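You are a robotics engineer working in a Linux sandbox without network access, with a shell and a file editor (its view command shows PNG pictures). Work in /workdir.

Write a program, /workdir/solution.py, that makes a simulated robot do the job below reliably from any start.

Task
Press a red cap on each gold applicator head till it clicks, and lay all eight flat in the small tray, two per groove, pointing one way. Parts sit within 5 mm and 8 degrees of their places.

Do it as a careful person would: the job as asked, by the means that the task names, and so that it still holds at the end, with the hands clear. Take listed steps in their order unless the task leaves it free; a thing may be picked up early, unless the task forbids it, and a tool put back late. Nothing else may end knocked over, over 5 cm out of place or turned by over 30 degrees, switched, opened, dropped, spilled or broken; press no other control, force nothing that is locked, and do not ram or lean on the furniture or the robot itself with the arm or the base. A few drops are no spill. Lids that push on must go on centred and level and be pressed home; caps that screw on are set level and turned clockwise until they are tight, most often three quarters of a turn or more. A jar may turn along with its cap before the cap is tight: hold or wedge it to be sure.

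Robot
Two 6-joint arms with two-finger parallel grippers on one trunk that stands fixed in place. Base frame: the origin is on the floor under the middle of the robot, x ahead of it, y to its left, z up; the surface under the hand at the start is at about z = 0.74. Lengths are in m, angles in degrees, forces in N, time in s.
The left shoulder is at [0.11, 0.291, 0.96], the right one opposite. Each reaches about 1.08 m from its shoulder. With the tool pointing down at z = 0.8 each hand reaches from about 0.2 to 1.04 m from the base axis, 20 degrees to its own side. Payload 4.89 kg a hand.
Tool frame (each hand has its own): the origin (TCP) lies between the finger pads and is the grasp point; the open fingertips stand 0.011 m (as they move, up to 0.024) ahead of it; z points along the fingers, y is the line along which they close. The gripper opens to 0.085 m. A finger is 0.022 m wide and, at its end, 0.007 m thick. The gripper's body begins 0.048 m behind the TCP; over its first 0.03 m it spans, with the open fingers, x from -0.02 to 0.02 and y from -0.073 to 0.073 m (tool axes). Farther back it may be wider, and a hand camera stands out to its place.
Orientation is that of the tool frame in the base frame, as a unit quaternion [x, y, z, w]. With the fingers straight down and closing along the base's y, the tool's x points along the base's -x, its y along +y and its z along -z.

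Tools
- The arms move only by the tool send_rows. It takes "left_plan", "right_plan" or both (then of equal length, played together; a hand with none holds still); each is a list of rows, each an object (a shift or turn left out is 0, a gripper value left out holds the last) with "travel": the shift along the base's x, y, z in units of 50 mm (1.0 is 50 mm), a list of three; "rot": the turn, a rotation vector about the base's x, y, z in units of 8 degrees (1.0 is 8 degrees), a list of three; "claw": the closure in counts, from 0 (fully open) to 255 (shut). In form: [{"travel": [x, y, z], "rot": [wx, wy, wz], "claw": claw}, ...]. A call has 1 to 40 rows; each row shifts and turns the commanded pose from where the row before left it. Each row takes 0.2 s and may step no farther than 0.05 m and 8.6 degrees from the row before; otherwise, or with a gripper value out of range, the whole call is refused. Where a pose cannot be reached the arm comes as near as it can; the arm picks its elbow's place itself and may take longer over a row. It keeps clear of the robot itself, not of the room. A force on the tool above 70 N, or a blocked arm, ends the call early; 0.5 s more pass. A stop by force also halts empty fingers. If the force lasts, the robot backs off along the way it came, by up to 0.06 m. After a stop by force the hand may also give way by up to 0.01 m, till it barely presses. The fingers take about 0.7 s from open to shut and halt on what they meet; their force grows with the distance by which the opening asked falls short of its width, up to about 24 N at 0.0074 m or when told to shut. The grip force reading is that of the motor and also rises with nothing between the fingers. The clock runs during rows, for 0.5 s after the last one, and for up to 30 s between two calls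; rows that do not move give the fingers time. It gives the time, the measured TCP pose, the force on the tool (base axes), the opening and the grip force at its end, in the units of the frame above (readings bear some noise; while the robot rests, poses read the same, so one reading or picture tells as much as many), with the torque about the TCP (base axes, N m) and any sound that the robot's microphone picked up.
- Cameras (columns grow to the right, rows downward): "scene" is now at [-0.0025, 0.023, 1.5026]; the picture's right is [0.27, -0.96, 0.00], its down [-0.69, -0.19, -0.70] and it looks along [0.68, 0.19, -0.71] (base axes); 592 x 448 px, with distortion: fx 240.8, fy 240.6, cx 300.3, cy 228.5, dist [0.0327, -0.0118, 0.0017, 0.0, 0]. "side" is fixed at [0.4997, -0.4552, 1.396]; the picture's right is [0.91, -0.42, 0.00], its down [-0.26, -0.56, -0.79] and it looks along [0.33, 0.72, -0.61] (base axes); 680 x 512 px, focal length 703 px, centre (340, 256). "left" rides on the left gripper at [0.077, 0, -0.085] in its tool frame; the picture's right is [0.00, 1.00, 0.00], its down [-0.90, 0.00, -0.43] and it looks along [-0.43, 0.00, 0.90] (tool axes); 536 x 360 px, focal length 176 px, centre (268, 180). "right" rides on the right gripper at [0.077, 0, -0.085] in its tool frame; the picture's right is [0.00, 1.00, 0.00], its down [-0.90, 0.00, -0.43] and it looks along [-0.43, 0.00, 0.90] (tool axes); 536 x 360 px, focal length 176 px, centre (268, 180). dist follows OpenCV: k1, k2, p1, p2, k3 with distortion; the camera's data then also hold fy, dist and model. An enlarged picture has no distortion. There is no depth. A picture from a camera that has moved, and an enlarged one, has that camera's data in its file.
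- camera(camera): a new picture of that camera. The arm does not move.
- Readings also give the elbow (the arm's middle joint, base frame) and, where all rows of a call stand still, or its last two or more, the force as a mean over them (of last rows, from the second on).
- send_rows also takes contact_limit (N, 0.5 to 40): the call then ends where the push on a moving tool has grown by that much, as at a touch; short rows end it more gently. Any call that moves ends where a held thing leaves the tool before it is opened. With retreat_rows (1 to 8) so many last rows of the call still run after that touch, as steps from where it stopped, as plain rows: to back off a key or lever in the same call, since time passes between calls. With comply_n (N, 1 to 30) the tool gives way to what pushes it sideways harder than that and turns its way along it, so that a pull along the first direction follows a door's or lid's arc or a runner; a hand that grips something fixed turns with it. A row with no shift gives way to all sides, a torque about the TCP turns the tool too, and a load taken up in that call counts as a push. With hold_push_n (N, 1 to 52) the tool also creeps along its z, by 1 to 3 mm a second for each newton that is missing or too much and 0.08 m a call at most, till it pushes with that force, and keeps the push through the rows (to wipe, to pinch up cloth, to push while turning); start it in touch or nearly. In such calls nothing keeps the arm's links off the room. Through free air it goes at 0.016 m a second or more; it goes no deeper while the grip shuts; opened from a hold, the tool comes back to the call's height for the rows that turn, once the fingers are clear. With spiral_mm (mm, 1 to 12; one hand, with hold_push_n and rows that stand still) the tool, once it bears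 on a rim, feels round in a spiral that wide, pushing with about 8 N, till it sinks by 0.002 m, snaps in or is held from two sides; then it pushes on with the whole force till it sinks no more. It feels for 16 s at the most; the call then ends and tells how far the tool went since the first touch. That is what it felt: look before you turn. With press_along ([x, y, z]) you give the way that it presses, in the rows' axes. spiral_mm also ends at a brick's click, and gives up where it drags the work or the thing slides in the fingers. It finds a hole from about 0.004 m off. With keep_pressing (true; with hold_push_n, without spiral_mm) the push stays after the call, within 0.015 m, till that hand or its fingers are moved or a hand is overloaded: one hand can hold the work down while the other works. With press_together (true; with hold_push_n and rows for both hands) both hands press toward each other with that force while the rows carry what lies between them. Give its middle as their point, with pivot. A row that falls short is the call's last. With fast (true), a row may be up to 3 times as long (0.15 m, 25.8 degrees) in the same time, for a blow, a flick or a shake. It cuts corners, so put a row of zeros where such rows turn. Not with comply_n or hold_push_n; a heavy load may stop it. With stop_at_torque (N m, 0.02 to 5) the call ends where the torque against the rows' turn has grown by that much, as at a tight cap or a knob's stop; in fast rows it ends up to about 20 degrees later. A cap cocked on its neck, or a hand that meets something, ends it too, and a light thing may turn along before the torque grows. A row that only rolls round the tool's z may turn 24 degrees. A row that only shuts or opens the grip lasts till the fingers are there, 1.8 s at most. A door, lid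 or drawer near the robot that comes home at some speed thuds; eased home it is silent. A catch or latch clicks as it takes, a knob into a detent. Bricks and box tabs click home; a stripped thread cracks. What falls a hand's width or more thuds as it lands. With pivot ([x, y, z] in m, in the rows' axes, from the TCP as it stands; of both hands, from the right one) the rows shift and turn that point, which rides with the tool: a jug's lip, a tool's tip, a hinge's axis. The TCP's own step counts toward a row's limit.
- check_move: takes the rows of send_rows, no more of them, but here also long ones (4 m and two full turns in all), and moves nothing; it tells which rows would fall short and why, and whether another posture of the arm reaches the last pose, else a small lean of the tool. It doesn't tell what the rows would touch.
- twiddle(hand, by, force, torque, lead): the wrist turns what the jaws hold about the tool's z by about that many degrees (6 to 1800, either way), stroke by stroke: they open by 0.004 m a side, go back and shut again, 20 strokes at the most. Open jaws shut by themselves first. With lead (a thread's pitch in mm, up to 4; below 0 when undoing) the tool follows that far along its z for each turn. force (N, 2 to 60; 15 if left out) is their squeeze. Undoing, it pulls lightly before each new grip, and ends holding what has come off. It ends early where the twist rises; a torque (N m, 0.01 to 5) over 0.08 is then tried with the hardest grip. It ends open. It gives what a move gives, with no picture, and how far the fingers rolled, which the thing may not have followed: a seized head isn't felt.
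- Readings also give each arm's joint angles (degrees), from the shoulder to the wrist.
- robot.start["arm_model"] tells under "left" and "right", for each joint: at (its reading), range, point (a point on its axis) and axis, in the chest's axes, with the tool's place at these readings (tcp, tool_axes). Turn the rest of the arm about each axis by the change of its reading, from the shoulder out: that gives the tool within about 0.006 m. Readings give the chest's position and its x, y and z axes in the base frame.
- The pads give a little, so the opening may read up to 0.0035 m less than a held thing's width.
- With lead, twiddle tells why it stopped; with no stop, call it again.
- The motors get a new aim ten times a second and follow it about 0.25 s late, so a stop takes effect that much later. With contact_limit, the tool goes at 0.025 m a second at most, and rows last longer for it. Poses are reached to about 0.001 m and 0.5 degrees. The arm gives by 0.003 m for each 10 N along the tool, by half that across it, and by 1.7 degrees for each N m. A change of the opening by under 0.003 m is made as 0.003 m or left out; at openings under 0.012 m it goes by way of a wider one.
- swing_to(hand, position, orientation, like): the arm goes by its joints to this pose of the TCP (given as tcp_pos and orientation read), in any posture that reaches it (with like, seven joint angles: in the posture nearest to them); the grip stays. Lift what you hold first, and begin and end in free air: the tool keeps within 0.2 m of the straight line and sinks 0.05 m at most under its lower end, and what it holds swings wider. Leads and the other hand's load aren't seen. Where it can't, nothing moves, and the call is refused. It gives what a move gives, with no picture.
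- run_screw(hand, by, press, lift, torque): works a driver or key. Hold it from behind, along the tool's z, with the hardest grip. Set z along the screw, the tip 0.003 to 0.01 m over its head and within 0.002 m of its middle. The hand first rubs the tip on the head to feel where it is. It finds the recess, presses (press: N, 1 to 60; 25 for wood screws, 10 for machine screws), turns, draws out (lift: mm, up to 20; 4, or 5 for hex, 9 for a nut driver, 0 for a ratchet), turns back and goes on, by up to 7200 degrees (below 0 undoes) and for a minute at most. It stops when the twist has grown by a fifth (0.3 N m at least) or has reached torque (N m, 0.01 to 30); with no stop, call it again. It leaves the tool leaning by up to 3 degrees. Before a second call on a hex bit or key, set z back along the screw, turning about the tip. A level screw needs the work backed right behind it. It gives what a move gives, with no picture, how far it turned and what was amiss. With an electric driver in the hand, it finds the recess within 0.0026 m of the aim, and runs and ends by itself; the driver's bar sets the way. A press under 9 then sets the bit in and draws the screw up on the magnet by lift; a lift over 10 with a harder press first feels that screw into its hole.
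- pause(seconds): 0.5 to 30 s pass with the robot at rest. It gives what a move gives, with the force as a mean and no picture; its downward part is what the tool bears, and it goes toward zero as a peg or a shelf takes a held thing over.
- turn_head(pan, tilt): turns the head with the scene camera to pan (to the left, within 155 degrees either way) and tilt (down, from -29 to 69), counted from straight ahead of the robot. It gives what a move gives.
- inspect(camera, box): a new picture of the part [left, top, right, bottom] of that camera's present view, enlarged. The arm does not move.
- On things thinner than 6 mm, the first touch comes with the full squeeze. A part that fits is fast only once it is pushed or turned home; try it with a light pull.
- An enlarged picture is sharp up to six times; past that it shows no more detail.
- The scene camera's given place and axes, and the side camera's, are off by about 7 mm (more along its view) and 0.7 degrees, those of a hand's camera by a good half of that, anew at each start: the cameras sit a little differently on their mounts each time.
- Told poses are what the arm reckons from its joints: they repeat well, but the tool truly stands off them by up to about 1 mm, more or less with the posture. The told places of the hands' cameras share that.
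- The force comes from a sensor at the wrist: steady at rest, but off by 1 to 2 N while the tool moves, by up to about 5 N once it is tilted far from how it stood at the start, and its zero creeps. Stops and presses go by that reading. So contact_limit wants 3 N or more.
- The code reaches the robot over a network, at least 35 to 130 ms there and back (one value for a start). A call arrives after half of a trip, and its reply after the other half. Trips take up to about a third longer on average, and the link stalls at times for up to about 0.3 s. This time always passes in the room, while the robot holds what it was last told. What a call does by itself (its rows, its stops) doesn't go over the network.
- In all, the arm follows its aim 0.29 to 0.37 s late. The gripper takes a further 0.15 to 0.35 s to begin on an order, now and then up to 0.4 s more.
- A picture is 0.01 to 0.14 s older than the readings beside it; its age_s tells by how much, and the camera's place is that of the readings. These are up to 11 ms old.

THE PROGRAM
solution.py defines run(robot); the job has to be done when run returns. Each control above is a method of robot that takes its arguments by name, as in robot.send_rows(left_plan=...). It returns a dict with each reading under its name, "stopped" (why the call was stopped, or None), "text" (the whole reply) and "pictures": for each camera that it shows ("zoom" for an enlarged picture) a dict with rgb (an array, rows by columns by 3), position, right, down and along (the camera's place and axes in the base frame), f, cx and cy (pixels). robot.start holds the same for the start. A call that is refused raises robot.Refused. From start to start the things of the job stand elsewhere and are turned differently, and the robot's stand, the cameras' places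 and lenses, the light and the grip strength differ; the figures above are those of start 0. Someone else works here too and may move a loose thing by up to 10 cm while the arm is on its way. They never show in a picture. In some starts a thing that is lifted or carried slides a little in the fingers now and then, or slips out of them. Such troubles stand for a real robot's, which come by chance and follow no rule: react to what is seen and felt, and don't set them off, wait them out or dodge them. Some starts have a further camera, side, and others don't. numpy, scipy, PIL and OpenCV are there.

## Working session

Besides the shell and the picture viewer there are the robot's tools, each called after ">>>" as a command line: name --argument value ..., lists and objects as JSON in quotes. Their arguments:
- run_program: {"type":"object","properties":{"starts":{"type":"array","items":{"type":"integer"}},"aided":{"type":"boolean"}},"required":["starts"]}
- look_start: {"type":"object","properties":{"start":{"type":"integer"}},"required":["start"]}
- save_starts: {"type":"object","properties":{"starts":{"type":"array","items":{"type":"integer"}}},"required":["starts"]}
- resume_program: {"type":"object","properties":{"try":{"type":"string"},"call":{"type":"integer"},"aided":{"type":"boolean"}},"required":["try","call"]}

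Start 0 reads:
t: 0.0
left_tcp_pos: [0.5257, 0.4565, 1.0602]
left_orientation: [0.0, 1.0, 0.0, 0.0]
left_wrist_force: [0.0, 0.0, 0.0]
left_ft_torque: [0.0, 0.0, 0.0]
left_finger_gap: 0.0853
left_grasp_force: 0.0
left_joint angles: [-21.2, -4.9, 0.0, 106.8, 101.9, 90.0, -21.2]
left_elbow: [0.0291, 0.3999, 1.3831]
right_tcp_pos: [0.5604, -0.0208, 1.0517]
right_orientation: [0.0, 1.0, 0.0, 0.001]
right_wrist_force: [0.0, 0.0, 0.0]
right_ft_torque: [0.0, 0.0, 0.0]
right_finger_gap: 0.0853
right_grasp_force: 0.1
right_joint angles: [26.5, 19.1, 0.0, 80.8, 100.0, 90.0, 26.5]
right_elbow: [0.182, -0.3519, 1.3611]
chest position: [-0.0001, -0.0001, 0.96]
chest axes: [[1.0, 0.0, 0.0], [0.0, 1.0, 0.0], [0.0, 0.0, 1.0]]
head pan, tilt: [15.4, 45.4]
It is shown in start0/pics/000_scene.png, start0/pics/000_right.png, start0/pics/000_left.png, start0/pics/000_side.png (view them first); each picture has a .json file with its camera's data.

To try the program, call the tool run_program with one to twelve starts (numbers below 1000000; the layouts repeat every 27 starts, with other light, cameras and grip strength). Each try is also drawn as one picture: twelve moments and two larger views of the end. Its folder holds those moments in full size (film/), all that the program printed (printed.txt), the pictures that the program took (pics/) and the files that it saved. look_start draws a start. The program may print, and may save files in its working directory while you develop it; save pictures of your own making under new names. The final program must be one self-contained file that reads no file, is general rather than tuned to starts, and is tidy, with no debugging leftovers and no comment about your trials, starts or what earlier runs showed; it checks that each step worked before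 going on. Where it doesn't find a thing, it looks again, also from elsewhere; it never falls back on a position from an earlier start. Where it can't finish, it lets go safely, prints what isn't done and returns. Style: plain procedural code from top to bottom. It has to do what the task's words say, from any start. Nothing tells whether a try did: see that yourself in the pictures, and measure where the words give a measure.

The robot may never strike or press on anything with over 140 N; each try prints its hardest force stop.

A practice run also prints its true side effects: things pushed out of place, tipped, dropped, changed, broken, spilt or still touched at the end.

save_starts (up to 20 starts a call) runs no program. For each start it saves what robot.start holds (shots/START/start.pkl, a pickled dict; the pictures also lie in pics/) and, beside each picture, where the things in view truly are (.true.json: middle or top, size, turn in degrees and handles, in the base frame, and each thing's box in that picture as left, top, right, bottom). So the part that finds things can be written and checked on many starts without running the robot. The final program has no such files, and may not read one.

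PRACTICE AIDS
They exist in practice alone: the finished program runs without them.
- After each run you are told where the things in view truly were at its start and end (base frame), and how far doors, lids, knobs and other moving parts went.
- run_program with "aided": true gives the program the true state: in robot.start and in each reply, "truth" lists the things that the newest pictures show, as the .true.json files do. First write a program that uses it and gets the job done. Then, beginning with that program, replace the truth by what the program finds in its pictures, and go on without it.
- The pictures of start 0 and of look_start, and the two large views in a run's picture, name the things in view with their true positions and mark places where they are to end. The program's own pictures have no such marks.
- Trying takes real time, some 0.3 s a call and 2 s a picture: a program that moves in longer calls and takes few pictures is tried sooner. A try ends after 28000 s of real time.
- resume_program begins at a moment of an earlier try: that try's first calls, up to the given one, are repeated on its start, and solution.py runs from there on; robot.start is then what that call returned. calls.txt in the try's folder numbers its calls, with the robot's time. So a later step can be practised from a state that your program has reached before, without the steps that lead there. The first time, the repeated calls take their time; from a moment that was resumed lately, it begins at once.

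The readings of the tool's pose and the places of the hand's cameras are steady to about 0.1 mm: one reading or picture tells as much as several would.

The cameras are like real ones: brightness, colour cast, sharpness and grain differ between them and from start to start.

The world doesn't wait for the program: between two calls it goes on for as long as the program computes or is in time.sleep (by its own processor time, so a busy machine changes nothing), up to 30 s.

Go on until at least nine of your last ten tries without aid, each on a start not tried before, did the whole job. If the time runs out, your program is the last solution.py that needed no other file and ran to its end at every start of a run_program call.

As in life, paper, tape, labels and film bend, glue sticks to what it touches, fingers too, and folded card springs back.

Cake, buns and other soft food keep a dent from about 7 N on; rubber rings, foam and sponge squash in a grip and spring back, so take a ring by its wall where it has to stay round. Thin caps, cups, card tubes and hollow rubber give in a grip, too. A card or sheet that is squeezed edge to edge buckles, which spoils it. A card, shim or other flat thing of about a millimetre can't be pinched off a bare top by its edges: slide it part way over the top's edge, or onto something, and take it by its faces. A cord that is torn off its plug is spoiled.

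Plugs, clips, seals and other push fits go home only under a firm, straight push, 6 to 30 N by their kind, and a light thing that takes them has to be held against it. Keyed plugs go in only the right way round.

```bash
cd /workdir; ls -laR . | head -50; for f in start0/pics/*.json; do echo $f; cat $f; echo; done; nproc; python3 -c "import cv2, scipy, numpy; print(cv2.__version__, scipy.__version__, numpy.__version__)"
```

```text
.:
total 16
drwxr-xr-x  4 agent agent 4096 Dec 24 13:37 .
drwxr-xr-x 22 root  root  4096 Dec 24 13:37 ..
drwxr-xr-x  2 agent agent 4096 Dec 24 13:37 pics
drwxr-xr-x  3 agent agent 4096 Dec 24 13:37 start0

./pics:
total 8
drwxr-xr-x 2 agent agent 4096 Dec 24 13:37 .
drwxr-xr-x 4 agent agent 4096 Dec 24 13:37 ..

./start0:
total 12
drwxr-xr-x 3 agent agent 4096 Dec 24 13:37 .
drwxr-xr-x 4 agent agent 4096 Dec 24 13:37 ..
drwxr-xr-x 2 agent agent 4096 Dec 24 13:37 pics

./start0/pics:
total 1400
drwxr-xr-x 2 agent agent   4096 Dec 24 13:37 .
drwxr-xr-x 3 agent agent   4096 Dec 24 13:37 ..
-rw-r--r-- 1 agent agent    195 Jan  1  1970 000_left.json
-rw-r--r-- 1 agent agent 279852 Jan  1  1970 000_left.png
-rw-r--r-- 1 agent agent    196 Jan  1  1970 000_right.json
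-rw-r--r-- 1 agent agent 250765 Jan  1  1970 000_right.png
-rw-r--r-- 1 agent agent    273 Jan  1  1970 000_scene.json
-rw-r--r-- 1 agent agent 348604 Jan  1  1970 000_scene.png
-rw-r--r-- 1 agent agent    197 Jan  1  1970 000_side.json
-rw-r--r-- 1 agent agent 518778 Jan  1  1970 000_side.png
start0/pics/000_left.json
{"position": [0.4488, 0.4573, 1.1458], "right": [0.0004, 1.0, 0.0003], "down": [0.9029, -0.0005, 0.4301], "along": [0.4301, 0.0001, -0.9029], "f": 176.2, "cx": 268.0, "cy": 180.0, "age_s": 0.053}
start0/pics/000_right.json
{"position": [0.4832, -0.0203, 1.1367], "right": [0.0004, 1.0, 0.0013], "down": [0.9023, -0.0009, 0.4312], "along": [0.4312, 0.0011, -0.9023], "f": 176.2, "cx": 268.0, "cy": 180.0, "age_s": 0.037}
start0/pics/000_scene.json
{"position": [-0.0025, 0.023, 1.5026], "right": [0.2661, -0.9639, 0.0], "down": [-0.6868, -0.1896, -0.7017], "along": [0.6764, 0.1867, -0.7125], "f": 240.8, "cx": 300.3, "cy": 228.5, "fy": 240.6, "dist": [0.0327, -0.0118, 0.0017, 0.0, 0], "model": "radial", "age_s": 0.034}
start0/pics/000_side.json
{"position": [0.4997, -0.4552, 1.396], "right": [0.9083, -0.4183, 0.0], "down": [-0.2568, -0.5577, -0.7893], "along": [0.3302, 0.7169, -0.614], "f": 703.4, "cx": 340.0, "cy": 256.0, "age_s": 0.088}
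2
4.12.0 1.16.1 2.3.5
```

View /workdir/start0/pics/000_scene.png

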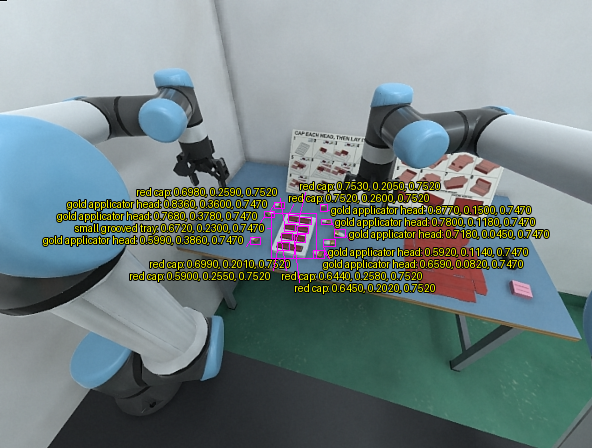

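View /workdir/start0/pics/000_side.png

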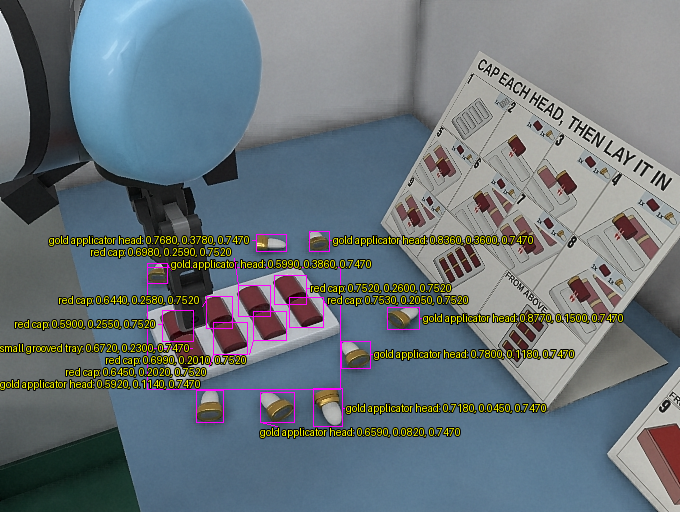

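View /workdir/start0/pics/000_left.png

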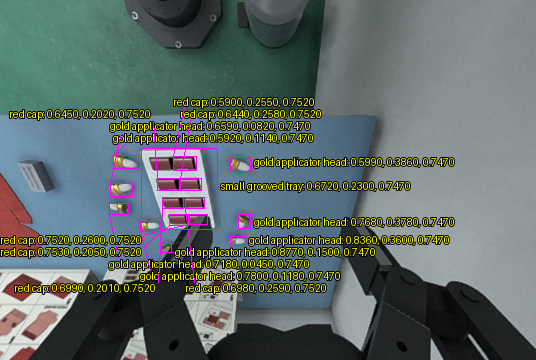

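View /workdir/start0/pics/000_right.png

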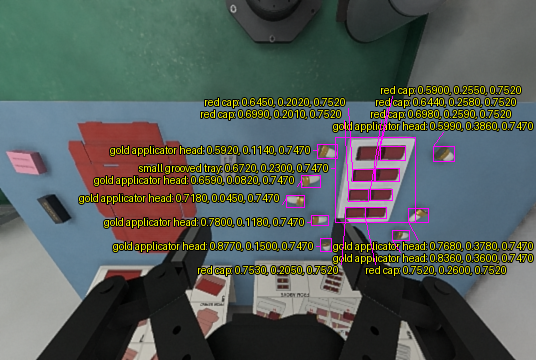

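>>> save_starts --starts '[0,1,2,3,4,5,6,7,8,9,10,11,12,13,14,15,16,17,18,19]'

```text
shots/0: start.pkl, pics/000_scene.true.json, pics/000_right.true.json, pics/000_left.true.json, pics/000_side.true.json
shots/1: start.pkl, pics/000_scene.true.json, pics/000_right.true.json, pics/000_left.true.json, pics/000_side.true.json
shots/2: start.pkl, pics/000_scene.true.json, pics/000_right.true.json, pics/000_left.true.json, pics/000_side.true.json
shots/3: start.pkl, pics/000_scene.true.json, pics/000_right.true.json, pics/000_left.true.json, pics/000_side.true.json
shots/4: start.pkl, pics/000_scene.true.json, pics/000_right.true.json, pics/000_left.true.json, pics/000_side.true.json
shots/5: start.pkl, pics/000_scene.true.json, pics/000_right.true.json, pics/000_left.true.json, pics/000_side.true.json
shots/6: start.pkl, pics/000_scene.true.json, pics/000_right.true.json, pics/000_left.true.json, pics/000_side.true.json
shots/7: start.pkl, pics/000_scene.true.json, pics/000_right.true.json, pics/000_left.true.json, pics/000_side.true.json
shots/8: start.pkl, pics/000_scene.true.json, pics/000_right.true.json, pics/000_left.true.json, pics/000_side.true.json
shots/9: start.pkl, pics/000_scene.true.json, pics/000_right.true.json, pics/000_left.true.json, pics/000_side.true.json
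shots/10: start.pkl, pics/000_scene.true.json, pics/000_right.true.json, pics/000_left.true.json, pics/000_side.true.json
shots/11: start.pkl, pics/000_scene.true.json, pics/000_right.true.json, pics/000_left.true.json, pics/000_side.true.json
shots/12: start.pkl, pics/000_scene.true.json, pics/000_right.true.json, pics/000_left.true.json, pics/000_side.true.json
shots/13: start.pkl, pics/000_scene.true.json, pics/000_right.true.json, pics/000_left.true.json, pics/000_side.true.json
shots/14: start.pkl, pics/000_scene.true.json, pics/000_right.true.json, pics/000_left.true.json, pics/000_side.true.json
shots/15: start.pkl, pics/000_scene.true.json, pics/000_right.true.json, pics/000_left.true.json, pics/000_side.true.json
shots/16: start.pkl, pics/000_scene.true.json, pics/000_right.true.json, pics/000_left.true.json, pics/000_side.true.json
shots/17: start.pkl, pics/000_scene.true.json, pics/000_right.true.json, pics/000_left.true.json, pics/000_side.true.json
shots/18: start.pkl, pics/000_scene.true.json, pics/000_right.true.json, pics/000_left.true.json, pics/000_side.true.json
shots/19: start.pkl, pics/000_scene.true.json, pics/000_right.true.json, pics/000_left.true.json, pics/000_side.true.json
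```

```bash
cd /workdir; ls -R shots | head -40; cat shots/0/pics/*side*.true.json
```

```text
shots:
0
1
10
11
12
13
14
15
16
17
18
19
2
3
4
5
6
7
8
9

shots/0:
pics
start.pkl

shots/0/pics:
000_left.json
000_left.png
000_left.true.json
000_right.json
000_right.png
000_right.true.json
000_scene.json
000_scene.png
000_scene.true.json
000_side.json
000_side.png
000_side.true.json

{"time_s": 0.0, "things": [{"name": "small grooved tray", "centre": [0.672, 0.23, 0.747], "size": [0.141, 0.227, 0.014], "yaw": -89.0, "tilt": 0, "foot_top_z": [0.74, 0.754], "box": [147, 267, 340, 389]}, {"name": "gold applicator head", "centre": [0.768, 0.378, 0.747], "size": [0.031, 0.018, 0.044], "yaw": 66.0, "tilt": 99, "foot_top_z": [0.735, 0.759], "box": [256, 234, 286, 251]}, {"name": "gold applicator head", "centre": [0.592, 0.114, 0.747], "size": [0.031, 0.018, 0.044], "yaw": 163.0, "tilt": 99, "foot_top_z": [0.735, 0.759], "box": [196, 390, 223, 422]}, {"name": "gold applicator head", "centre": [0.599, 0.386, 0.747], "size": [0.031, 0.018, 0.044], "yaw": 157.0, "tilt": 99, "foot_top_z": [0.735, 0.759], "box": [147, 263, 167, 283]}, {"name": "gold applicator head", "centre": [0.877, 0.15, 0.747], "size": [0.031, 0.018, 0.044], "yaw": 109.0, "tilt": 99, "foot_top_z": [0.735, 0.759], "box": [387, 307, 419, 329]}, {"name": "gold applicator head", "centre": [0.718, 0.045, 0.747], "size": [0.031, 0.018, 0.044], "yaw": -5.0, "tilt": 99, "foot_top_z": [0.735, 0.759], "box": [313, 388, 342, 426]}, {"name": "gold applicator head", "centre": [0.78, 0.118, 0.747], "size": [0.031, 0.018, 0.044], "yaw": 180.0, "tilt": 99, "foot_top_z": [0.735, 0.759], "box": [341, 341, 370, 368]}, {"name": "gold applicator head", "centre": [0.659, 0.082, 0.747], "size": [0.031, 0.018, 0.044], "yaw": -168.0, "tilt":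 99, "foot_top_z": [0.735, 0.759], "box": [260, 392, 294, 422]}, {"name": "gold applicator head", "centre": [0.836, 0.36, 0.747], "size": [0.031, 0.018, 0.044], "yaw": 169.0, "tilt": 99, "foot_top_z": [0.735, 0.759], "box": [309, 231, 329, 251]}, {"name": "red cap", "centre": [0.752, 0.26, 0.752], "size": [0.031, 0.018, 0.042], "yaw": 1.0, "tilt": 90, "foot_top_z": [0.743, 0.761], "box": [274, 275, 306, 304]}, {"name": "red cap", "centre": [0.753, 0.205, 0.752], "size": [0.031, 0.018, 0.042], "yaw": 1.0, "tilt": 90, "foot_top_z": [0.743, 0.761], "box": [289, 297, 323, 327]}, {"name": "red cap", "centre": [0.698, 0.259, 0.752], "size": [0.031, 0.018, 0.042], "yaw": 1.0, "tilt": 90, "foot_top_z": [0.743, 0.761], "box": [238, 285, 270, 316]}, {"name": "red cap", "centre": [0.699, 0.201, 0.752], "size": [0.031, 0.018, 0.042], "yaw": 1.0, "tilt": 90, "foot_top_z": [0.743, 0.761], "box": [253, 311, 286, 340]}, {"name": "red cap", "centre": [0.644, 0.258, 0.752], "size": [0.031, 0.018, 0.042], "yaw": 1.0, "tilt": 90, "foot_top_z": [0.743, 0.761], "box": [206, 296, 232, 328]}, {"name": "red cap", "centre": [0.645, 0.202, 0.752], "size": [0.031, 0.018, 0.042], "yaw": 1.0, "tilt": 90, "foot_top_z": [0.743, 0.761], "box": [213, 322, 247, 354]}, {"name": "red cap", "centre": [0.59, 0.255, 0.752], "size": [0.031, 0.018, 0.042], "yaw": 1.0, "tilt": 90, "foot_top_z": [0.743, 0.761], "box": [162, 310, 193, 341]}]}
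```

```bash
cd /workdir; cat > show.py <<'E'
import pickle, json, glob
s=pickle.load(open('shots/0/start.pkl','rb'))
for k,v in s.items():
    if k=='pictures':
        for c,p in v.items(): print(c,{a:(b if a!='rgb' else b.shape) for a,b in p.items()})
    else: print(k,v)
for i in range(20):
    th={}
    for f in glob.glob(f'shots/{i}/pics/*.true.json'):
        for t in json.load(open(f))['things']:
            th[(t['name'],tuple(t['centre']))]=t
    s=pickle.load(open(f'shots/{i}/start.pkl','rb'))
    print('==',i, list(s['pictures']), s['left_tcp_pos'], s['right_tcp_pos'], s.get('chest position'))
    for k,t in sorted(th.items()):
        print('  ',t['name'],t['centre'],t['size'],t['yaw'],t['tilt'],t['foot_top_z'], {a:b for a,b in t.items() if a not in('name','centre','size','yaw','tilt','foot_top_z','box')})
E
python3 show.py | head -150
```

```text
stopped None
text t: 0.0
left_tcp_pos: [0.5257, 0.4565, 1.0602]
left_orientation: [0.0, 1.0, 0.0, 0.0]
left_wrist_force: [0.0, 0.0, 0.0]
left_ft_torque: [0.0, 0.0, 0.0]
left_finger_gap: 0.0853
left_grasp_force: 0.0
left_joint angles: [-21.2, -4.9, 0.0, 106.8, 101.9, 90.0, -21.2]
left_elbow: [0.0291, 0.3999, 1.3831]
right_tcp_pos: [0.5604, -0.0208, 1.0517]
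right_orientation: [0.0, 1.0, 0.0, 0.001]
right_wrist_force: [0.0, 0.0, 0.0]
right_ft_torque: [0.0, 0.0, 0.0]
right_finger_gap: 0.0853
right_grasp_force: 0.1
right_joint angles: [26.5, 19.1, 0.0, 80.8, 100.0, 90.0, 26.5]
right_elbow: [0.182, -0.3519, 1.3611]
chest position: [-0.0001, -0.0001, 0.96]
chest axes: [[1.0, 0.0, 0.0], [0.0, 1.0, 0.0], [0.0, 0.0, 1.0]]
head pan, tilt: [15.4, 45.4]
t 0.0
left_tcp_pos [0.5257, 0.4565, 1.0602]
left_orientation [0.0, 1.0, 0.0, 0.0]
left_wrist_force [0.0, 0.0, 0.0]
left_ft_torque [0.0, 0.0, 0.0]
left_finger_gap 0.0853
left_grasp_force 0.0
left_joint angles [-21.2, -4.9, 0.0, 106.8, 101.9, 90.0, -21.2]
left_elbow [0.0291, 0.3999, 1.3831]
right_tcp_pos [0.5604, -0.0208, 1.0517]
right_orientation [0.0, 1.0, 0.0, 0.001]
right_wrist_force [0.0, 0.0, 0.0]
right_ft_torque [0.0, 0.0, 0.0]
right_finger_gap 0.0853
right_grasp_force 0.1
right_joint angles [26.5, 19.1, 0.0, 80.8, 100.0, 90.0, 26.5]
right_elbow [0.182, -0.3519, 1.3611]
chest position [-0.0001, -0.0001, 0.96]
chest axes [[1.0, 0.0, 0.0], [0.0, 1.0, 0.0], [0.0, 0.0, 1.0]]
head pan, tilt [15.4, 45.4]
scene {'position': array([-0.0025,  0.023 ,  1.5026]), 'right': array([ 0.2661, -0.9639,  0.    ]), 'down': array([-0.6868, -0.1896, -0.7017]), 'along': array([ 0.6764,  0.1867, -0.7125]), 'f': 240.8, 'cx': 300.3, 'cy': 228.5, 'fy': 240.6, 'dist': array([ 0.0327, -0.0118,  0.0017,  0.    ,  0.    ]), 'model': 'radial', 'age_s': 0.034, 'rgb': (448, 592, 3)}
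right {'position': array([ 0.4832, -0.0203,  1.1367]), 'right': array([4.0e-04, 1.0e+00, 1.3e-03]), 'down': array([ 9.023e-01, -9.000e-04,  4.312e-01]), 'along': array([ 0.4312,  0.0011, -0.9023]), 'f': 176.2, 'cx': 268.0, 'cy': 180.0, 'age_s': 0.037, 'rgb': (360, 536, 3)}
left {'position': array([0.4488, 0.4573, 1.1458]), 'right': array([4.e-04, 1.e+00, 3.e-04]), 'down': array([ 9.029e-01, -5.000e-04,  4.301e-01]), 'along': array([ 4.301e-01,  1.000e-04, -9.029e-01]), 'f': 176.2, 'cx': 268.0, 'cy': 180.0, 'age_s': 0.053, 'rgb': (360, 536, 3)}
side {'position': array([ 0.4997, -0.4552,  1.396 ]), 'right': array([ 0.9083, -0.4183,  0.    ]), 'down': array([-0.2568, -0.5577, -0.7893]), 'along': array([ 0.3302,  0.7169, -0.614 ]), 'f': 703.4, 'cx': 340.0, 'cy': 256.0, 'age_s': 0.088, 'rgb': (512, 680, 3)}
arm_model {'left': {'at': [-21.18, -4.86, 0.0, 106.82, 101.94, 89.96, -21.16], 'range': [[-170.0, 170.0], [-95.0, 112.0], [0.0, 0.0], [2.0, 164.0], [-66.0, 273.0], [-170.0, 170.0], [-175.0, 175.0]], 'point': [[0.06, 0.42, 0.0], [0.1099, 0.2913, 0.0], [0.1099, 0.2913, 0.0], [0.029, 0.4005, 0.4235], [0.3866, 0.539, 0.3422], [0.4324, 0.4206, 0.3422], [0.5257, 0.4566, 0.2421]], 'axis': [[0.0, 0.0, -1.0], [-0.3613, 0.9325, 0.0], [0.0, 0.0, 0.0], [-0.3613, 0.9325, 0.0], [0.3613, -0.9325, 0.0], [0.9325, 0.3613, -0.0004], [0.0001, 0.0008, 1.0]], 'slides': [False, False, False, False, False, False, False], 'tcp': [0.5257, 0.4565, 0.1001], 'tool_axes': [[-1.0, -0.0003, 0.0002], [-0.0003, 1.0, -0.0008], [-0.0001, -0.0008, -1.0]]}, 'right': {'at': [26.5, 19.15, 0.0, 80.8, 100.01, 90.02, 26.48], 'range': [[-170.0, 170.0], [-95.0, 112.0], [0.0, 0.0], [2.0, 164.0], [-66.0, 273.0], [-170.0, 170.0], [-175.0, 175.0]], 'point': [[0.06, -0.42, 0.0], [-0.0016, -0.2965, 0.0], [-0.0016, -0.2965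, 0.0], [0.1816, -0.3515, 0.4015], [0.5272, -0.1793, 0.3338], [0.4705, -0.0656, 0.3338], [0.5601, -0.021, 0.2339]], 'axis': [[0.0, 0.0, 1.0], [-0.4462, 0.8949, 0.0], [0.0, 0.0, 0.0], [-0.4462, 0.8949, 0.0], [0.4462, -0.8949, 0.0], [-0.8949, -0.4462, -0.0011], [0.0011, 0.0002, -1.0]], 'slides': [False, False, False, False, False, False, False], 'tcp': [0.5603, -0.0209, 0.0918], 'tool_axes': [[-1.0, -0.0004, -0.0011], [-0.0003, 1.0, 0.0002], [0.0011, 0.0002, -1.0]]}}
== 0 ['scene', 'right', 'left', 'side'] [0.5257, 0.4565, 1.0602] [0.5604, -0.0208, 1.0517] [-0.0001, -0.0001, 0.96]
   gold applicator head [0.592, 0.114, 0.747] [0.031, 0.018, 0.044] 163.0 99 [0.735, 0.759] {}
   gold applicator head [0.599, 0.386, 0.747] [0.031, 0.018, 0.044] 157.0 99 [0.735, 0.759] {}
   gold applicator head [0.659, 0.082, 0.747] [0.031, 0.018, 0.044] -168.0 99 [0.735, 0.759] {}
   gold applicator head [0.718, 0.045, 0.747] [0.031, 0.018, 0.044] -5.0 99 [0.735, 0.759] {}
   gold applicator head [0.768, 0.378, 0.747] [0.031, 0.018, 0.044] 66.0 99 [0.735, 0.759] {}
   gold applicator head [0.78, 0.118, 0.747] [0.031, 0.018, 0.044] 180.0 99 [0.735, 0.759] {}
   gold applicator head [0.836, 0.36, 0.747] [0.031, 0.018, 0.044] 169.0 99 [0.735, 0.759] {}
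   gold applicator head [0.877, 0.15, 0.747] [0.031, 0.018, 0.044] 109.0 99 [0.735, 0.759] {}
   red cap [0.59, 0.255, 0.752] [0.031, 0.018, 0.042] 1.0 90 [0.743, 0.761] {}
   red cap [0.644, 0.258, 0.752] [0.031, 0.018, 0.042] 1.0 90 [0.743, 0.761] {}
   red cap [0.645, 0.202, 0.752] [0.031, 0.018, 0.042] 1.0 90 [0.743, 0.761] {}
   red cap [0.698, 0.259, 0.752] [0.031, 0.018, 0.042] 1.0 90 [0.743, 0.761] {}
   red cap [0.699, 0.201, 0.752] [0.031, 0.018, 0.042] 1.0 90 [0.743, 0.761] {}
   red cap [0.752, 0.26, 0.752] [0.031, 0.018, 0.042] 1.0 90 [0.743, 0.761] {}
   red cap [0.753, 0.205, 0.752] [0.031, 0.018, 0.042] 1.0 90 [0.743, 0.761] {}
   small grooved tray [0.672, 0.23, 0.747] [0.141, 0.227, 0.014] -89.0 0 [0.74, 0.754] {}
== 1 ['scene', 'right', 'left', 'side'] [0.6695, 0.4019, 0.9945] [0.5465, -0.1254, 1.0765] [-0.0001, -0.0001, 0.9602]
   gold applicator head [0.66, 0.001, 0.747] [0.031, 0.018, 0.044] 161.0 99 [0.735, 0.759] {}
   gold applicator head [0.708, 0.278, 0.747] [0.031, 0.018, 0.044] 93.0 99 [0.735, 0.759] {}
   gold applicator head [0.76, 0.255, 0.747] [0.031, 0.018, 0.044] -92.0 99 [0.735, 0.759] {}
   gold applicator head [0.77, 0.399, 0.747] [0.031, 0.018, 0.044] 35.0 99 [0.735, 0.759] {}
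   gold applicator head [0.793, -0.028, 0.747] [0.031, 0.018, 0.044] 170.0 99 [0.735, 0.759] {}
   gold applicator head [0.849, 0.373, 0.747] [0.031, 0.018, 0.044] -17.0 99 [0.735, 0.759] {}
   gold applicator head [0.86, 0.276, 0.747] [0.031, 0.018, 0.044] -42.0 99 [0.735, 0.759] {}
   gold applicator head [0.912, -0.115, 0.747] [0.031, 0.018, 0.044] -130.0 99 [0.735, 0.759] {}
   red cap [0.715, 0.157, 0.752] [0.031, 0.018, 0.042] 0.0 90 [0.743, 0.761] {}
   red cap [0.769, 0.102, 0.752] [0.031, 0.018, 0.042] 0.0 90 [0.743, 0.761] {}
   red cap [0.769, 0.159, 0.752] [0.031, 0.018, 0.042] 0.0 90 [0.743, 0.761] {}
   red cap [0.823, 0.1, 0.752] [0.031, 0.018, 0.042] 0.0 90 [0.743, 0.761] {}
   red cap [0.823, 0.158, 0.752] [0.031, 0.018, 0.042] 0.0 90 [0.743, 0.761] {}
   red cap [0.877, 0.103, 0.752] [0.031, 0.018, 0.042] 0.0 90 [0.743, 0.761] {}
   red cap [0.877, 0.157, 0.752] [0.031, 0.018, 0.042] 0.0 90 [0.743, 0.761] {}
   small grooved tray [0.796, 0.13, 0.747] [0.141, 0.227, 0.014] -90.0 0 [0.74, 0.754] {}
== 2 ['scene', 'right', 'left', 'side'] [0.4815, 0.5159, 0.9886] [0.5585, 0.051, 1.0412] [-0.0, -0.0, 0.9601]
   gold applicator head [0.317, -0.064, 0.747] [0.031, 0.018, 0.044] 76.0 99 [0.735, 0.759] {}
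   gold applicator head [0.321, 0.05, 0.747] [0.031, 0.018, 0.044] 110.0 99 [0.735, 0.759] {}
   gold applicator head [0.346, 0.326, 0.747] [0.031, 0.018, 0.044] -132.0 99 [0.735, 0.759] {}
   gold applicator head [0.457, 0.365, 0.747] [0.031, 0.018, 0.044] 40.0 99 [0.735, 0.759] {}
   gold applicator head [0.568, 0.368, 0.747] [0.031, 0.018, 0.044] 13.0 99 [0.735, 0.759] {}
   gold applicator head [0.572, -0.064, 0.747] [0.031, 0.018, 0.044] -101.0 99 [0.735, 0.759] {}
   gold applicator head [0.59, 0.291, 0.747] [0.031, 0.018, 0.044] 20.0 99 [0.735, 0.759] {}
   gold applicator head [0.611, 0.166, 0.747] [0.031, 0.018, 0.044] -61.0 99 [0.735, 0.759] {}
   red cap [0.368, 0.19, 0.752] [0.031, 0.018, 0.042] 1.0 90 [0.743, 0.761] {}
   red cap [0.422, 0.193, 0.752] [0.031, 0.018, 0.042] 1.0 90 [0.743, 0.761] {}
   red cap [0.424, 0.137, 0.752] [0.031, 0.018, 0.042] 1.0 90 [0.743, 0.761] {}
   red cap [0.476, 0.193, 0.752] [0.031, 0.018, 0.042] 1.0 90 [0.743, 0.761] {}
   red cap [0.478, 0.136, 0.752] [0.031, 0.018, 0.042] 1.0 90 [0.743, 0.761] {}
   red cap [0.53, 0.195, 0.752] [0.031, 0.018, 0.042] 1.0 90 [0.743, 0.761] {}
   red cap [0.532, 0.14, 0.752] [0.031, 0.018, 0.042] 1.0 90 [0.743, 0.761] {}
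   small grooved tray [0.45, 0.165, 0.747] [0.141, 0.227, 0.014] -89.0 0 [0.74, 0.754] {}
== 3 ['scene', 'right', 'left', 'side'] [0.538, 0.4173, 1.0791] [0.5485, -0.1141, 1.0798] [-0.0001, -0.0001, 0.9599]
   gold applicator head [0.571, -0.009, 0.747] [0.031, 0.018, 0.044] 8.0 99 [0.735, 0.759] {}
   gold applicator head [0.593, 0.284, 0.747] [0.031, 0.018, 0.044] 48.0 99 [0.735, 0.759] {}
   gold applicator head [0.626, 0.356, 0.747] [0.031, 0.018, 0.044] 134.0 99 [0.735, 0.759] {}
   gold applicator head [0.727, 0.385, 0.747] [0.031, 0.018, 0.044] -104.0 99 [0.735, 0.759] {}
   gold applicator head [0.736, -0.094, 0.747] [0.031, 0.018, 0.044] 137.0 99 [0.735, 0.759] {}
   gold applicator head [0.754, 0.041, 0.747] [0.031, 0.018, 0.044] 104.0 99 [0.735, 0.759] {}
   gold applicator head [0.81, 0.304, 0.747] [0.031, 0.018, 0.044] -37.0 99 [0.735, 0.759] {}
   gold applicator head [0.842, -0.065, 0.747] [0.031, 0.018, 0.044] 15.0 99 [0.735, 0.759] {}
   red cap [0.634, 0.186, 0.752] [0.031, 0.018, 0.042] 2.0 90 [0.743, 0.761] {}
   red cap [0.688, 0.19, 0.752] [0.031, 0.018, 0.042] 2.0 90 [0.743, 0.761] {}
   red cap [0.69, 0.134, 0.752] [0.031, 0.018, 0.042] 2.0 90 [0.743, 0.761] {}
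   red cap [0.742, 0.191, 0.752] [0.031, 0.018, 0.042] 2.0 90 [0.743, 0.761] {}
   red cap [0.744, 0.133, 0.752] [0.031, 0.018, 0.042] 2.0 90 [0.743, 0.761] {}
   red cap [0.796, 0.193, 0.752] [0.031, 0.018, 0.042] 2.0 90 [0.743, 0.761] {}
   red cap [0.798, 0.139, 0.752] [0.031, 0.018, 0.042] 2.0 90 [0.743, 0.761] {}
   small grooved tray [0.716, 0.162, 0.747] [0.141, 0.227, 0.014] -88.0 0 [0.74, 0.754] {}
== 4 ['scene', 'right', 'left', 'side'] [0.4727, 0.3971, 1.0806] [0.5396, -0.1519, 1.039] [-0.0002, 0.0001, 0.9602]
   gold applicator head [0.548, 0.209, 0.747] [0.031, 0.018, 0.044] 76.0 99 [0.735, 0.759] {}
   gold applicator head [0.55, 0.059, 0.747] [0.031, 0.018, 0.044] -14.0 99 [0.735, 0.759] {}
   gold applicator head [0.639, -0.029, 0.747] [0.031, 0.018, 0.044] 132.0 99 [0.735, 0.759] {}
   gold applicator head [0.685, 0.392, 0.747] [0.031, 0.018, 0.044] 99.0 99 [0.735, 0.759] {}
   gold applicator head [0.742, 0.285, 0.747] [0.031, 0.018, 0.044] 79.0 99 [0.735, 0.759] {}
   gold applicator head [0.755, 0.394, 0.747] [0.031, 0.018, 0.044] 127.0 99 [0.735, 0.759] {}
   gold applicator head [0.872, -0.008, 0.747] [0.031, 0.018, 0.044] 90.0 99 [0.735, 0.759] {}
   gold applicator head [0.875, 0.215, 0.747] [0.031, 0.018, 0.044] 165.0 99 [0.735, 0.759] {}
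   red cap [0.631, 0.182, 0.752] [0.031, 0.018, 0.042] -2.0 90 [0.743, 0.761] {}
   red cap [0.683, 0.126, 0.752] [0.031, 0.018, 0.042] -2.0 90 [0.743, 0.761] {}
   red cap [0.685, 0.182, 0.752] [0.031, 0.018, 0.042] -2.0 90 [0.743, 0.761] {}
   red cap [0.737, 0.122, 0.752] [0.031, 0.018, 0.042] -2.0 90 [0.743, 0.761] {}
   red cap [0.739, 0.179, 0.752] [0.031, 0.018, 0.042] -2.0 90 [0.743, 0.761] {}
   red cap [0.791, 0.123, 0.752] [0.031, 0.018, 0.042] -2.0 90 [0.743, 0.761] {}
   red cap [0.793, 0.177, 0.752] [0.031, 0.018, 0.042] -2.0 90 [0.743, 0.761] {}
   small grooved tray [0.711, 0.152, 0.747] [0.141, 0.227, 0.014] -92.0 0 [0.74, 0.754] {}
== 5 ['scene', 'right', 'left', 'side'] [0.5751, 0.4608, 1.0084] [0.5527, -0.0929, 1.0579] [-0.0002, -0.0, 0.9599]
   gold applicator head [0.616, 0.029, 0.747] [0.031, 0.018, 0.044] -147.0 99 [0.735, 0.759] {}
   gold applicator head [0.689, -0.057, 0.747] [0.031, 0.018, 0.044] -161.0 99 [0.735, 0.759] {}
   gold applicator head [0.703, 0.068, 0.747] [0.031, 0.018, 0.044] -177.0 99 [0.735, 0.759] {}
   gold applicator head [0.789, 0.497, 0.747] [0.031, 0.018, 0.044] -106.0 99 [0.735, 0.759] {}
   gold applicator head [0.805, 0.426, 0.747] [0.031, 0.018, 0.044] 137.0 99 [0.735, 0.759] {}
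   gold applicator head [0.862, 0.317, 0.747] [0.031, 0.018, 0.044] -33.0 99 [0.735, 0.759] {}
   gold applicator head [0.875, -0.003, 0.747] [0.031, 0.018, 0.044] 41.0 99 [0.735, 0.759] {}
   gold applicator head [0.907, 0.185, 0.747] [0.031, 0.018, 0.044] 140.0 99 [0.735, 0.759] {}
   red cap [0.665, 0.207, 0.752] [0.031, 0.018, 0.042] 0.0 90 [0.743, 0.761] {}
   red cap [0.719, 0.152, 0.752] [0.031, 0.018, 0.042] 0.0 90 [0.743, 0.761] {}
   red cap [0.719, 0.209, 0.752] [0.031, 0.018, 0.042] 0.0 90 [0.743, 0.761] {}
   red cap [0.773, 0.15, 0.752] [0.031, 0.018, 0.042] 0.0 90 [0.743, 0.761] {}
   red cap [0.773, 0.208, 0.752] [0.031, 0.018, 0.042] 0.0 90 [0.743, 0.761] {}
   red cap [0.827, 0.153, 0.752] [0.031, 0.018, 0.042] 0.0 90 [0.743, 0.761] {}
   red cap [0.827, 0.207, 0.752] [0.031, 0.018, 0.042] 0.0 90 [0.743, 0.761] {}
   small grooved tray [0.746, 0.18, 0.747] [0.141, 0.227, 0.014] -90.0 0 [0.74, 0.754] {}
== 6 ['scene', 'right', 'left', 'side'] [0.5596, 0.5432, 0.987] [0.5549, -0.0789, 1.0058] [-0.0, 0.0001, 0.9602]
   gold applicator head [0.688, 0.343, 0.747] [0.031, 0.018, 0.044] 135.0 99 [0.735, 0.759] {}Traceback (most recent call last):
  File "/workdir/show.py", line 15, in <module>
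    print('  ',t['name'],t['centre'],t['size'],t['yaw'],t['tilt'],t['foot_top_z'], {a:b for a,b in t.items() if a not in('name','centre','size','yaw','tilt','foot_top_z','box')})
    ~~~~~^^^^^^^^^^^^^^^^^^^^^^^^^^^^^^^^^^^^^^^^^^^^^^^^^^^^^^^^^^^^^^^^^^^^^^^^^^^^^^^^^^^^^^^^^^^^^^^^^^^^^^^^^^^^^^^^^^^^^^^^^^^^^^^^^^^^^^^^^^^^^^^^^^^^^^^^^^^^^^^^^^^^^^^^^
BrokenPipeError: [Errno 32] Broken pipe
```

```bash
cd /workdir; python3 -c "
from PIL import Image
im=Image.open('shots/0/pics/000_side.png'); 
im.crop((130,210,440,440)).resize((1240,920),Image.LANCZOS).save('a.png')
im.crop((370,40,680,420)).resize((1085,1330),Image.LANCZOS).save('b.png')
"
```

```text
(no output)
```

View /workdir/a.png

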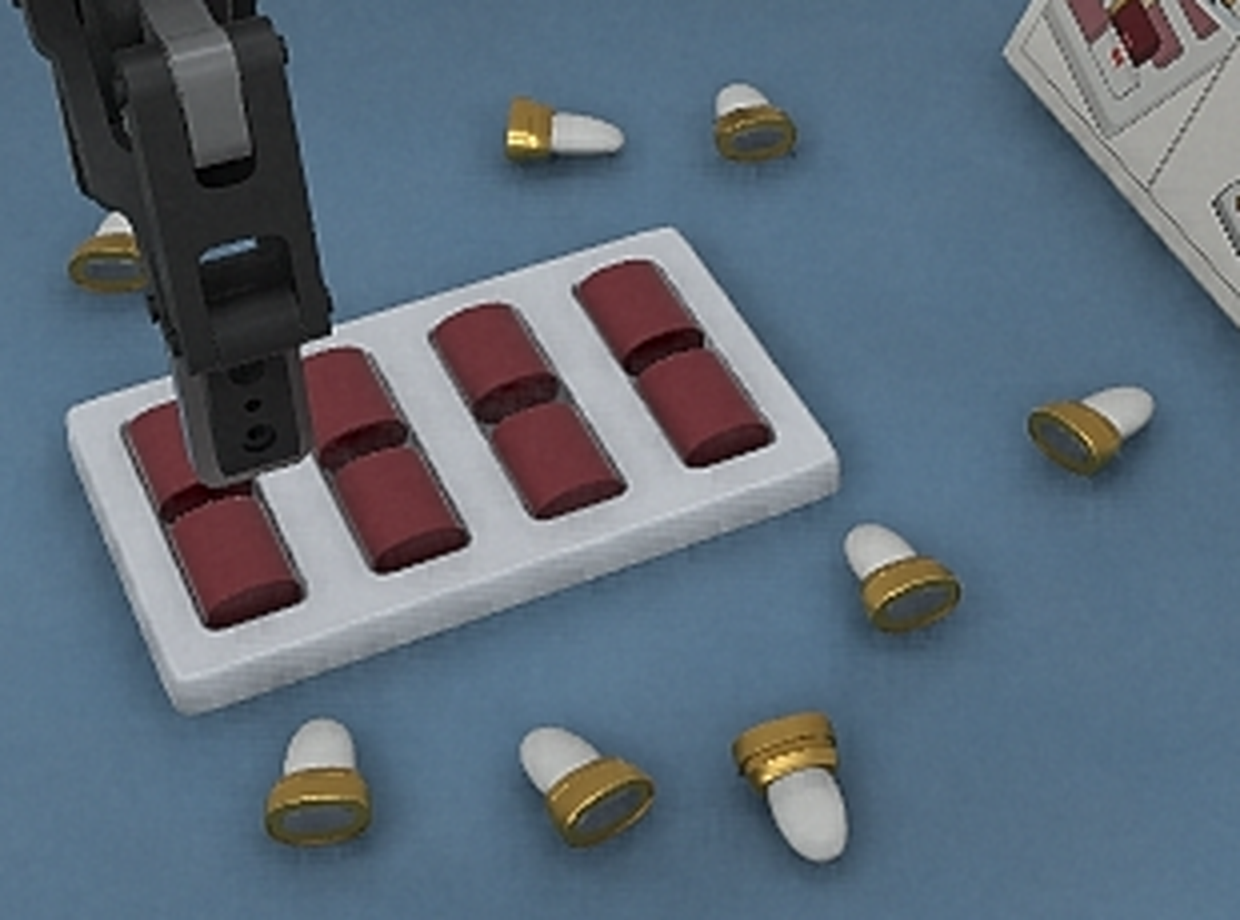

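View /workdir/b.png

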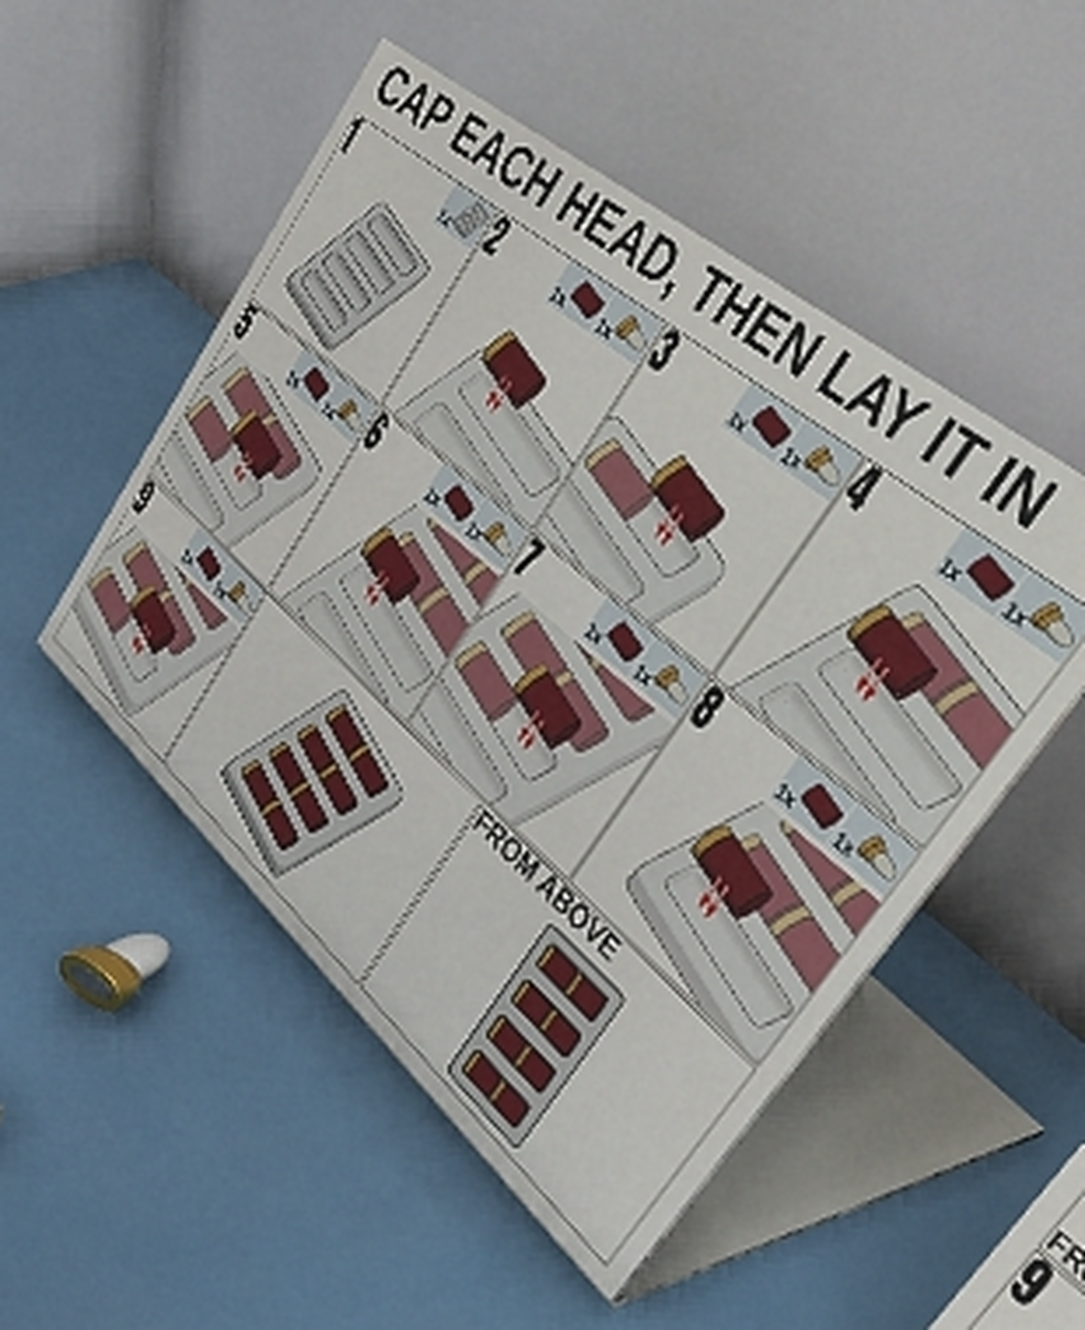

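>>> save_starts --starts '[20,21,22,23,24,25,26,27,28,29,30,31,32,33,34,35,36,37,38,39]'

```text
shots/20: start.pkl, pics/000_scene.true.json, pics/000_right.true.json, pics/000_left.true.json, pics/000_side.true.json
shots/21: start.pkl, pics/000_scene.true.json, pics/000_right.true.json, pics/000_left.true.json, pics/000_side.true.json
shots/22: start.pkl, pics/000_scene.true.json, pics/000_right.true.json, pics/000_left.true.json, pics/000_side.true.json
shots/23: start.pkl, pics/000_scene.true.json, pics/000_right.true.json, pics/000_left.true.json, pics/000_side.true.json
shots/24: start.pkl, pics/000_scene.true.json, pics/000_right.true.json, pics/000_left.true.json, pics/000_side.true.json
shots/25: start.pkl, pics/000_scene.true.json, pics/000_right.true.json, pics/000_left.true.json, pics/000_side.true.json
shots/26: start.pkl, pics/000_scene.true.json, pics/000_right.true.json, pics/000_left.true.json, pics/000_side.true.json
shots/27: start.pkl, pics/000_scene.true.json, pics/000_right.true.json, pics/000_left.true.json, pics/000_side.true.json
shots/28: start.pkl, pics/000_scene.true.json, pics/000_right.true.json, pics/000_left.true.json, pics/000_side.true.json
shots/29: start.pkl, pics/000_scene.true.json, pics/000_right.true.json, pics/000_left.true.json, pics/000_side.true.json
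shots/30: start.pkl, pics/000_scene.true.json, pics/000_right.true.json, pics/000_left.true.json, pics/000_side.true.json
shots/31: start.pkl, pics/000_scene.true.json, pics/000_right.true.json, pics/000_left.true.json, pics/000_side.true.json
shots/32: start.pkl, pics/000_scene.true.json, pics/000_right.true.json, pics/000_left.true.json, pics/000_side.true.json
shots/33: start.pkl, pics/000_scene.true.json, pics/000_right.true.json, pics/000_left.true.json, pics/000_side.true.json
shots/34: start.pkl, pics/000_scene.true.json, pics/000_right.true.json, pics/000_left.true.json, pics/000_side.true.json
shots/35: start.pkl, pics/000_scene.true.json, pics/000_right.true.json, pics/000_left.true.json, pics/000_side.true.json
shots/36: start.pkl, pics/000_scene.true.json, pics/000_right.true.json, pics/000_left.true.json, pics/000_side.true.json
shots/37: start.pkl, pics/000_scene.true.json, pics/000_right.true.json, pics/000_left.true.json, pics/000_side.true.json
shots/38: start.pkl, pics/000_scene.true.json, pics/000_right.true.json, pics/000_left.true.json, pics/000_side.true.json
shots/39: start.pkl, pics/000_scene.true.json, pics/000_right.true.json, pics/000_left.true.json, pics/000_side.true.json
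```

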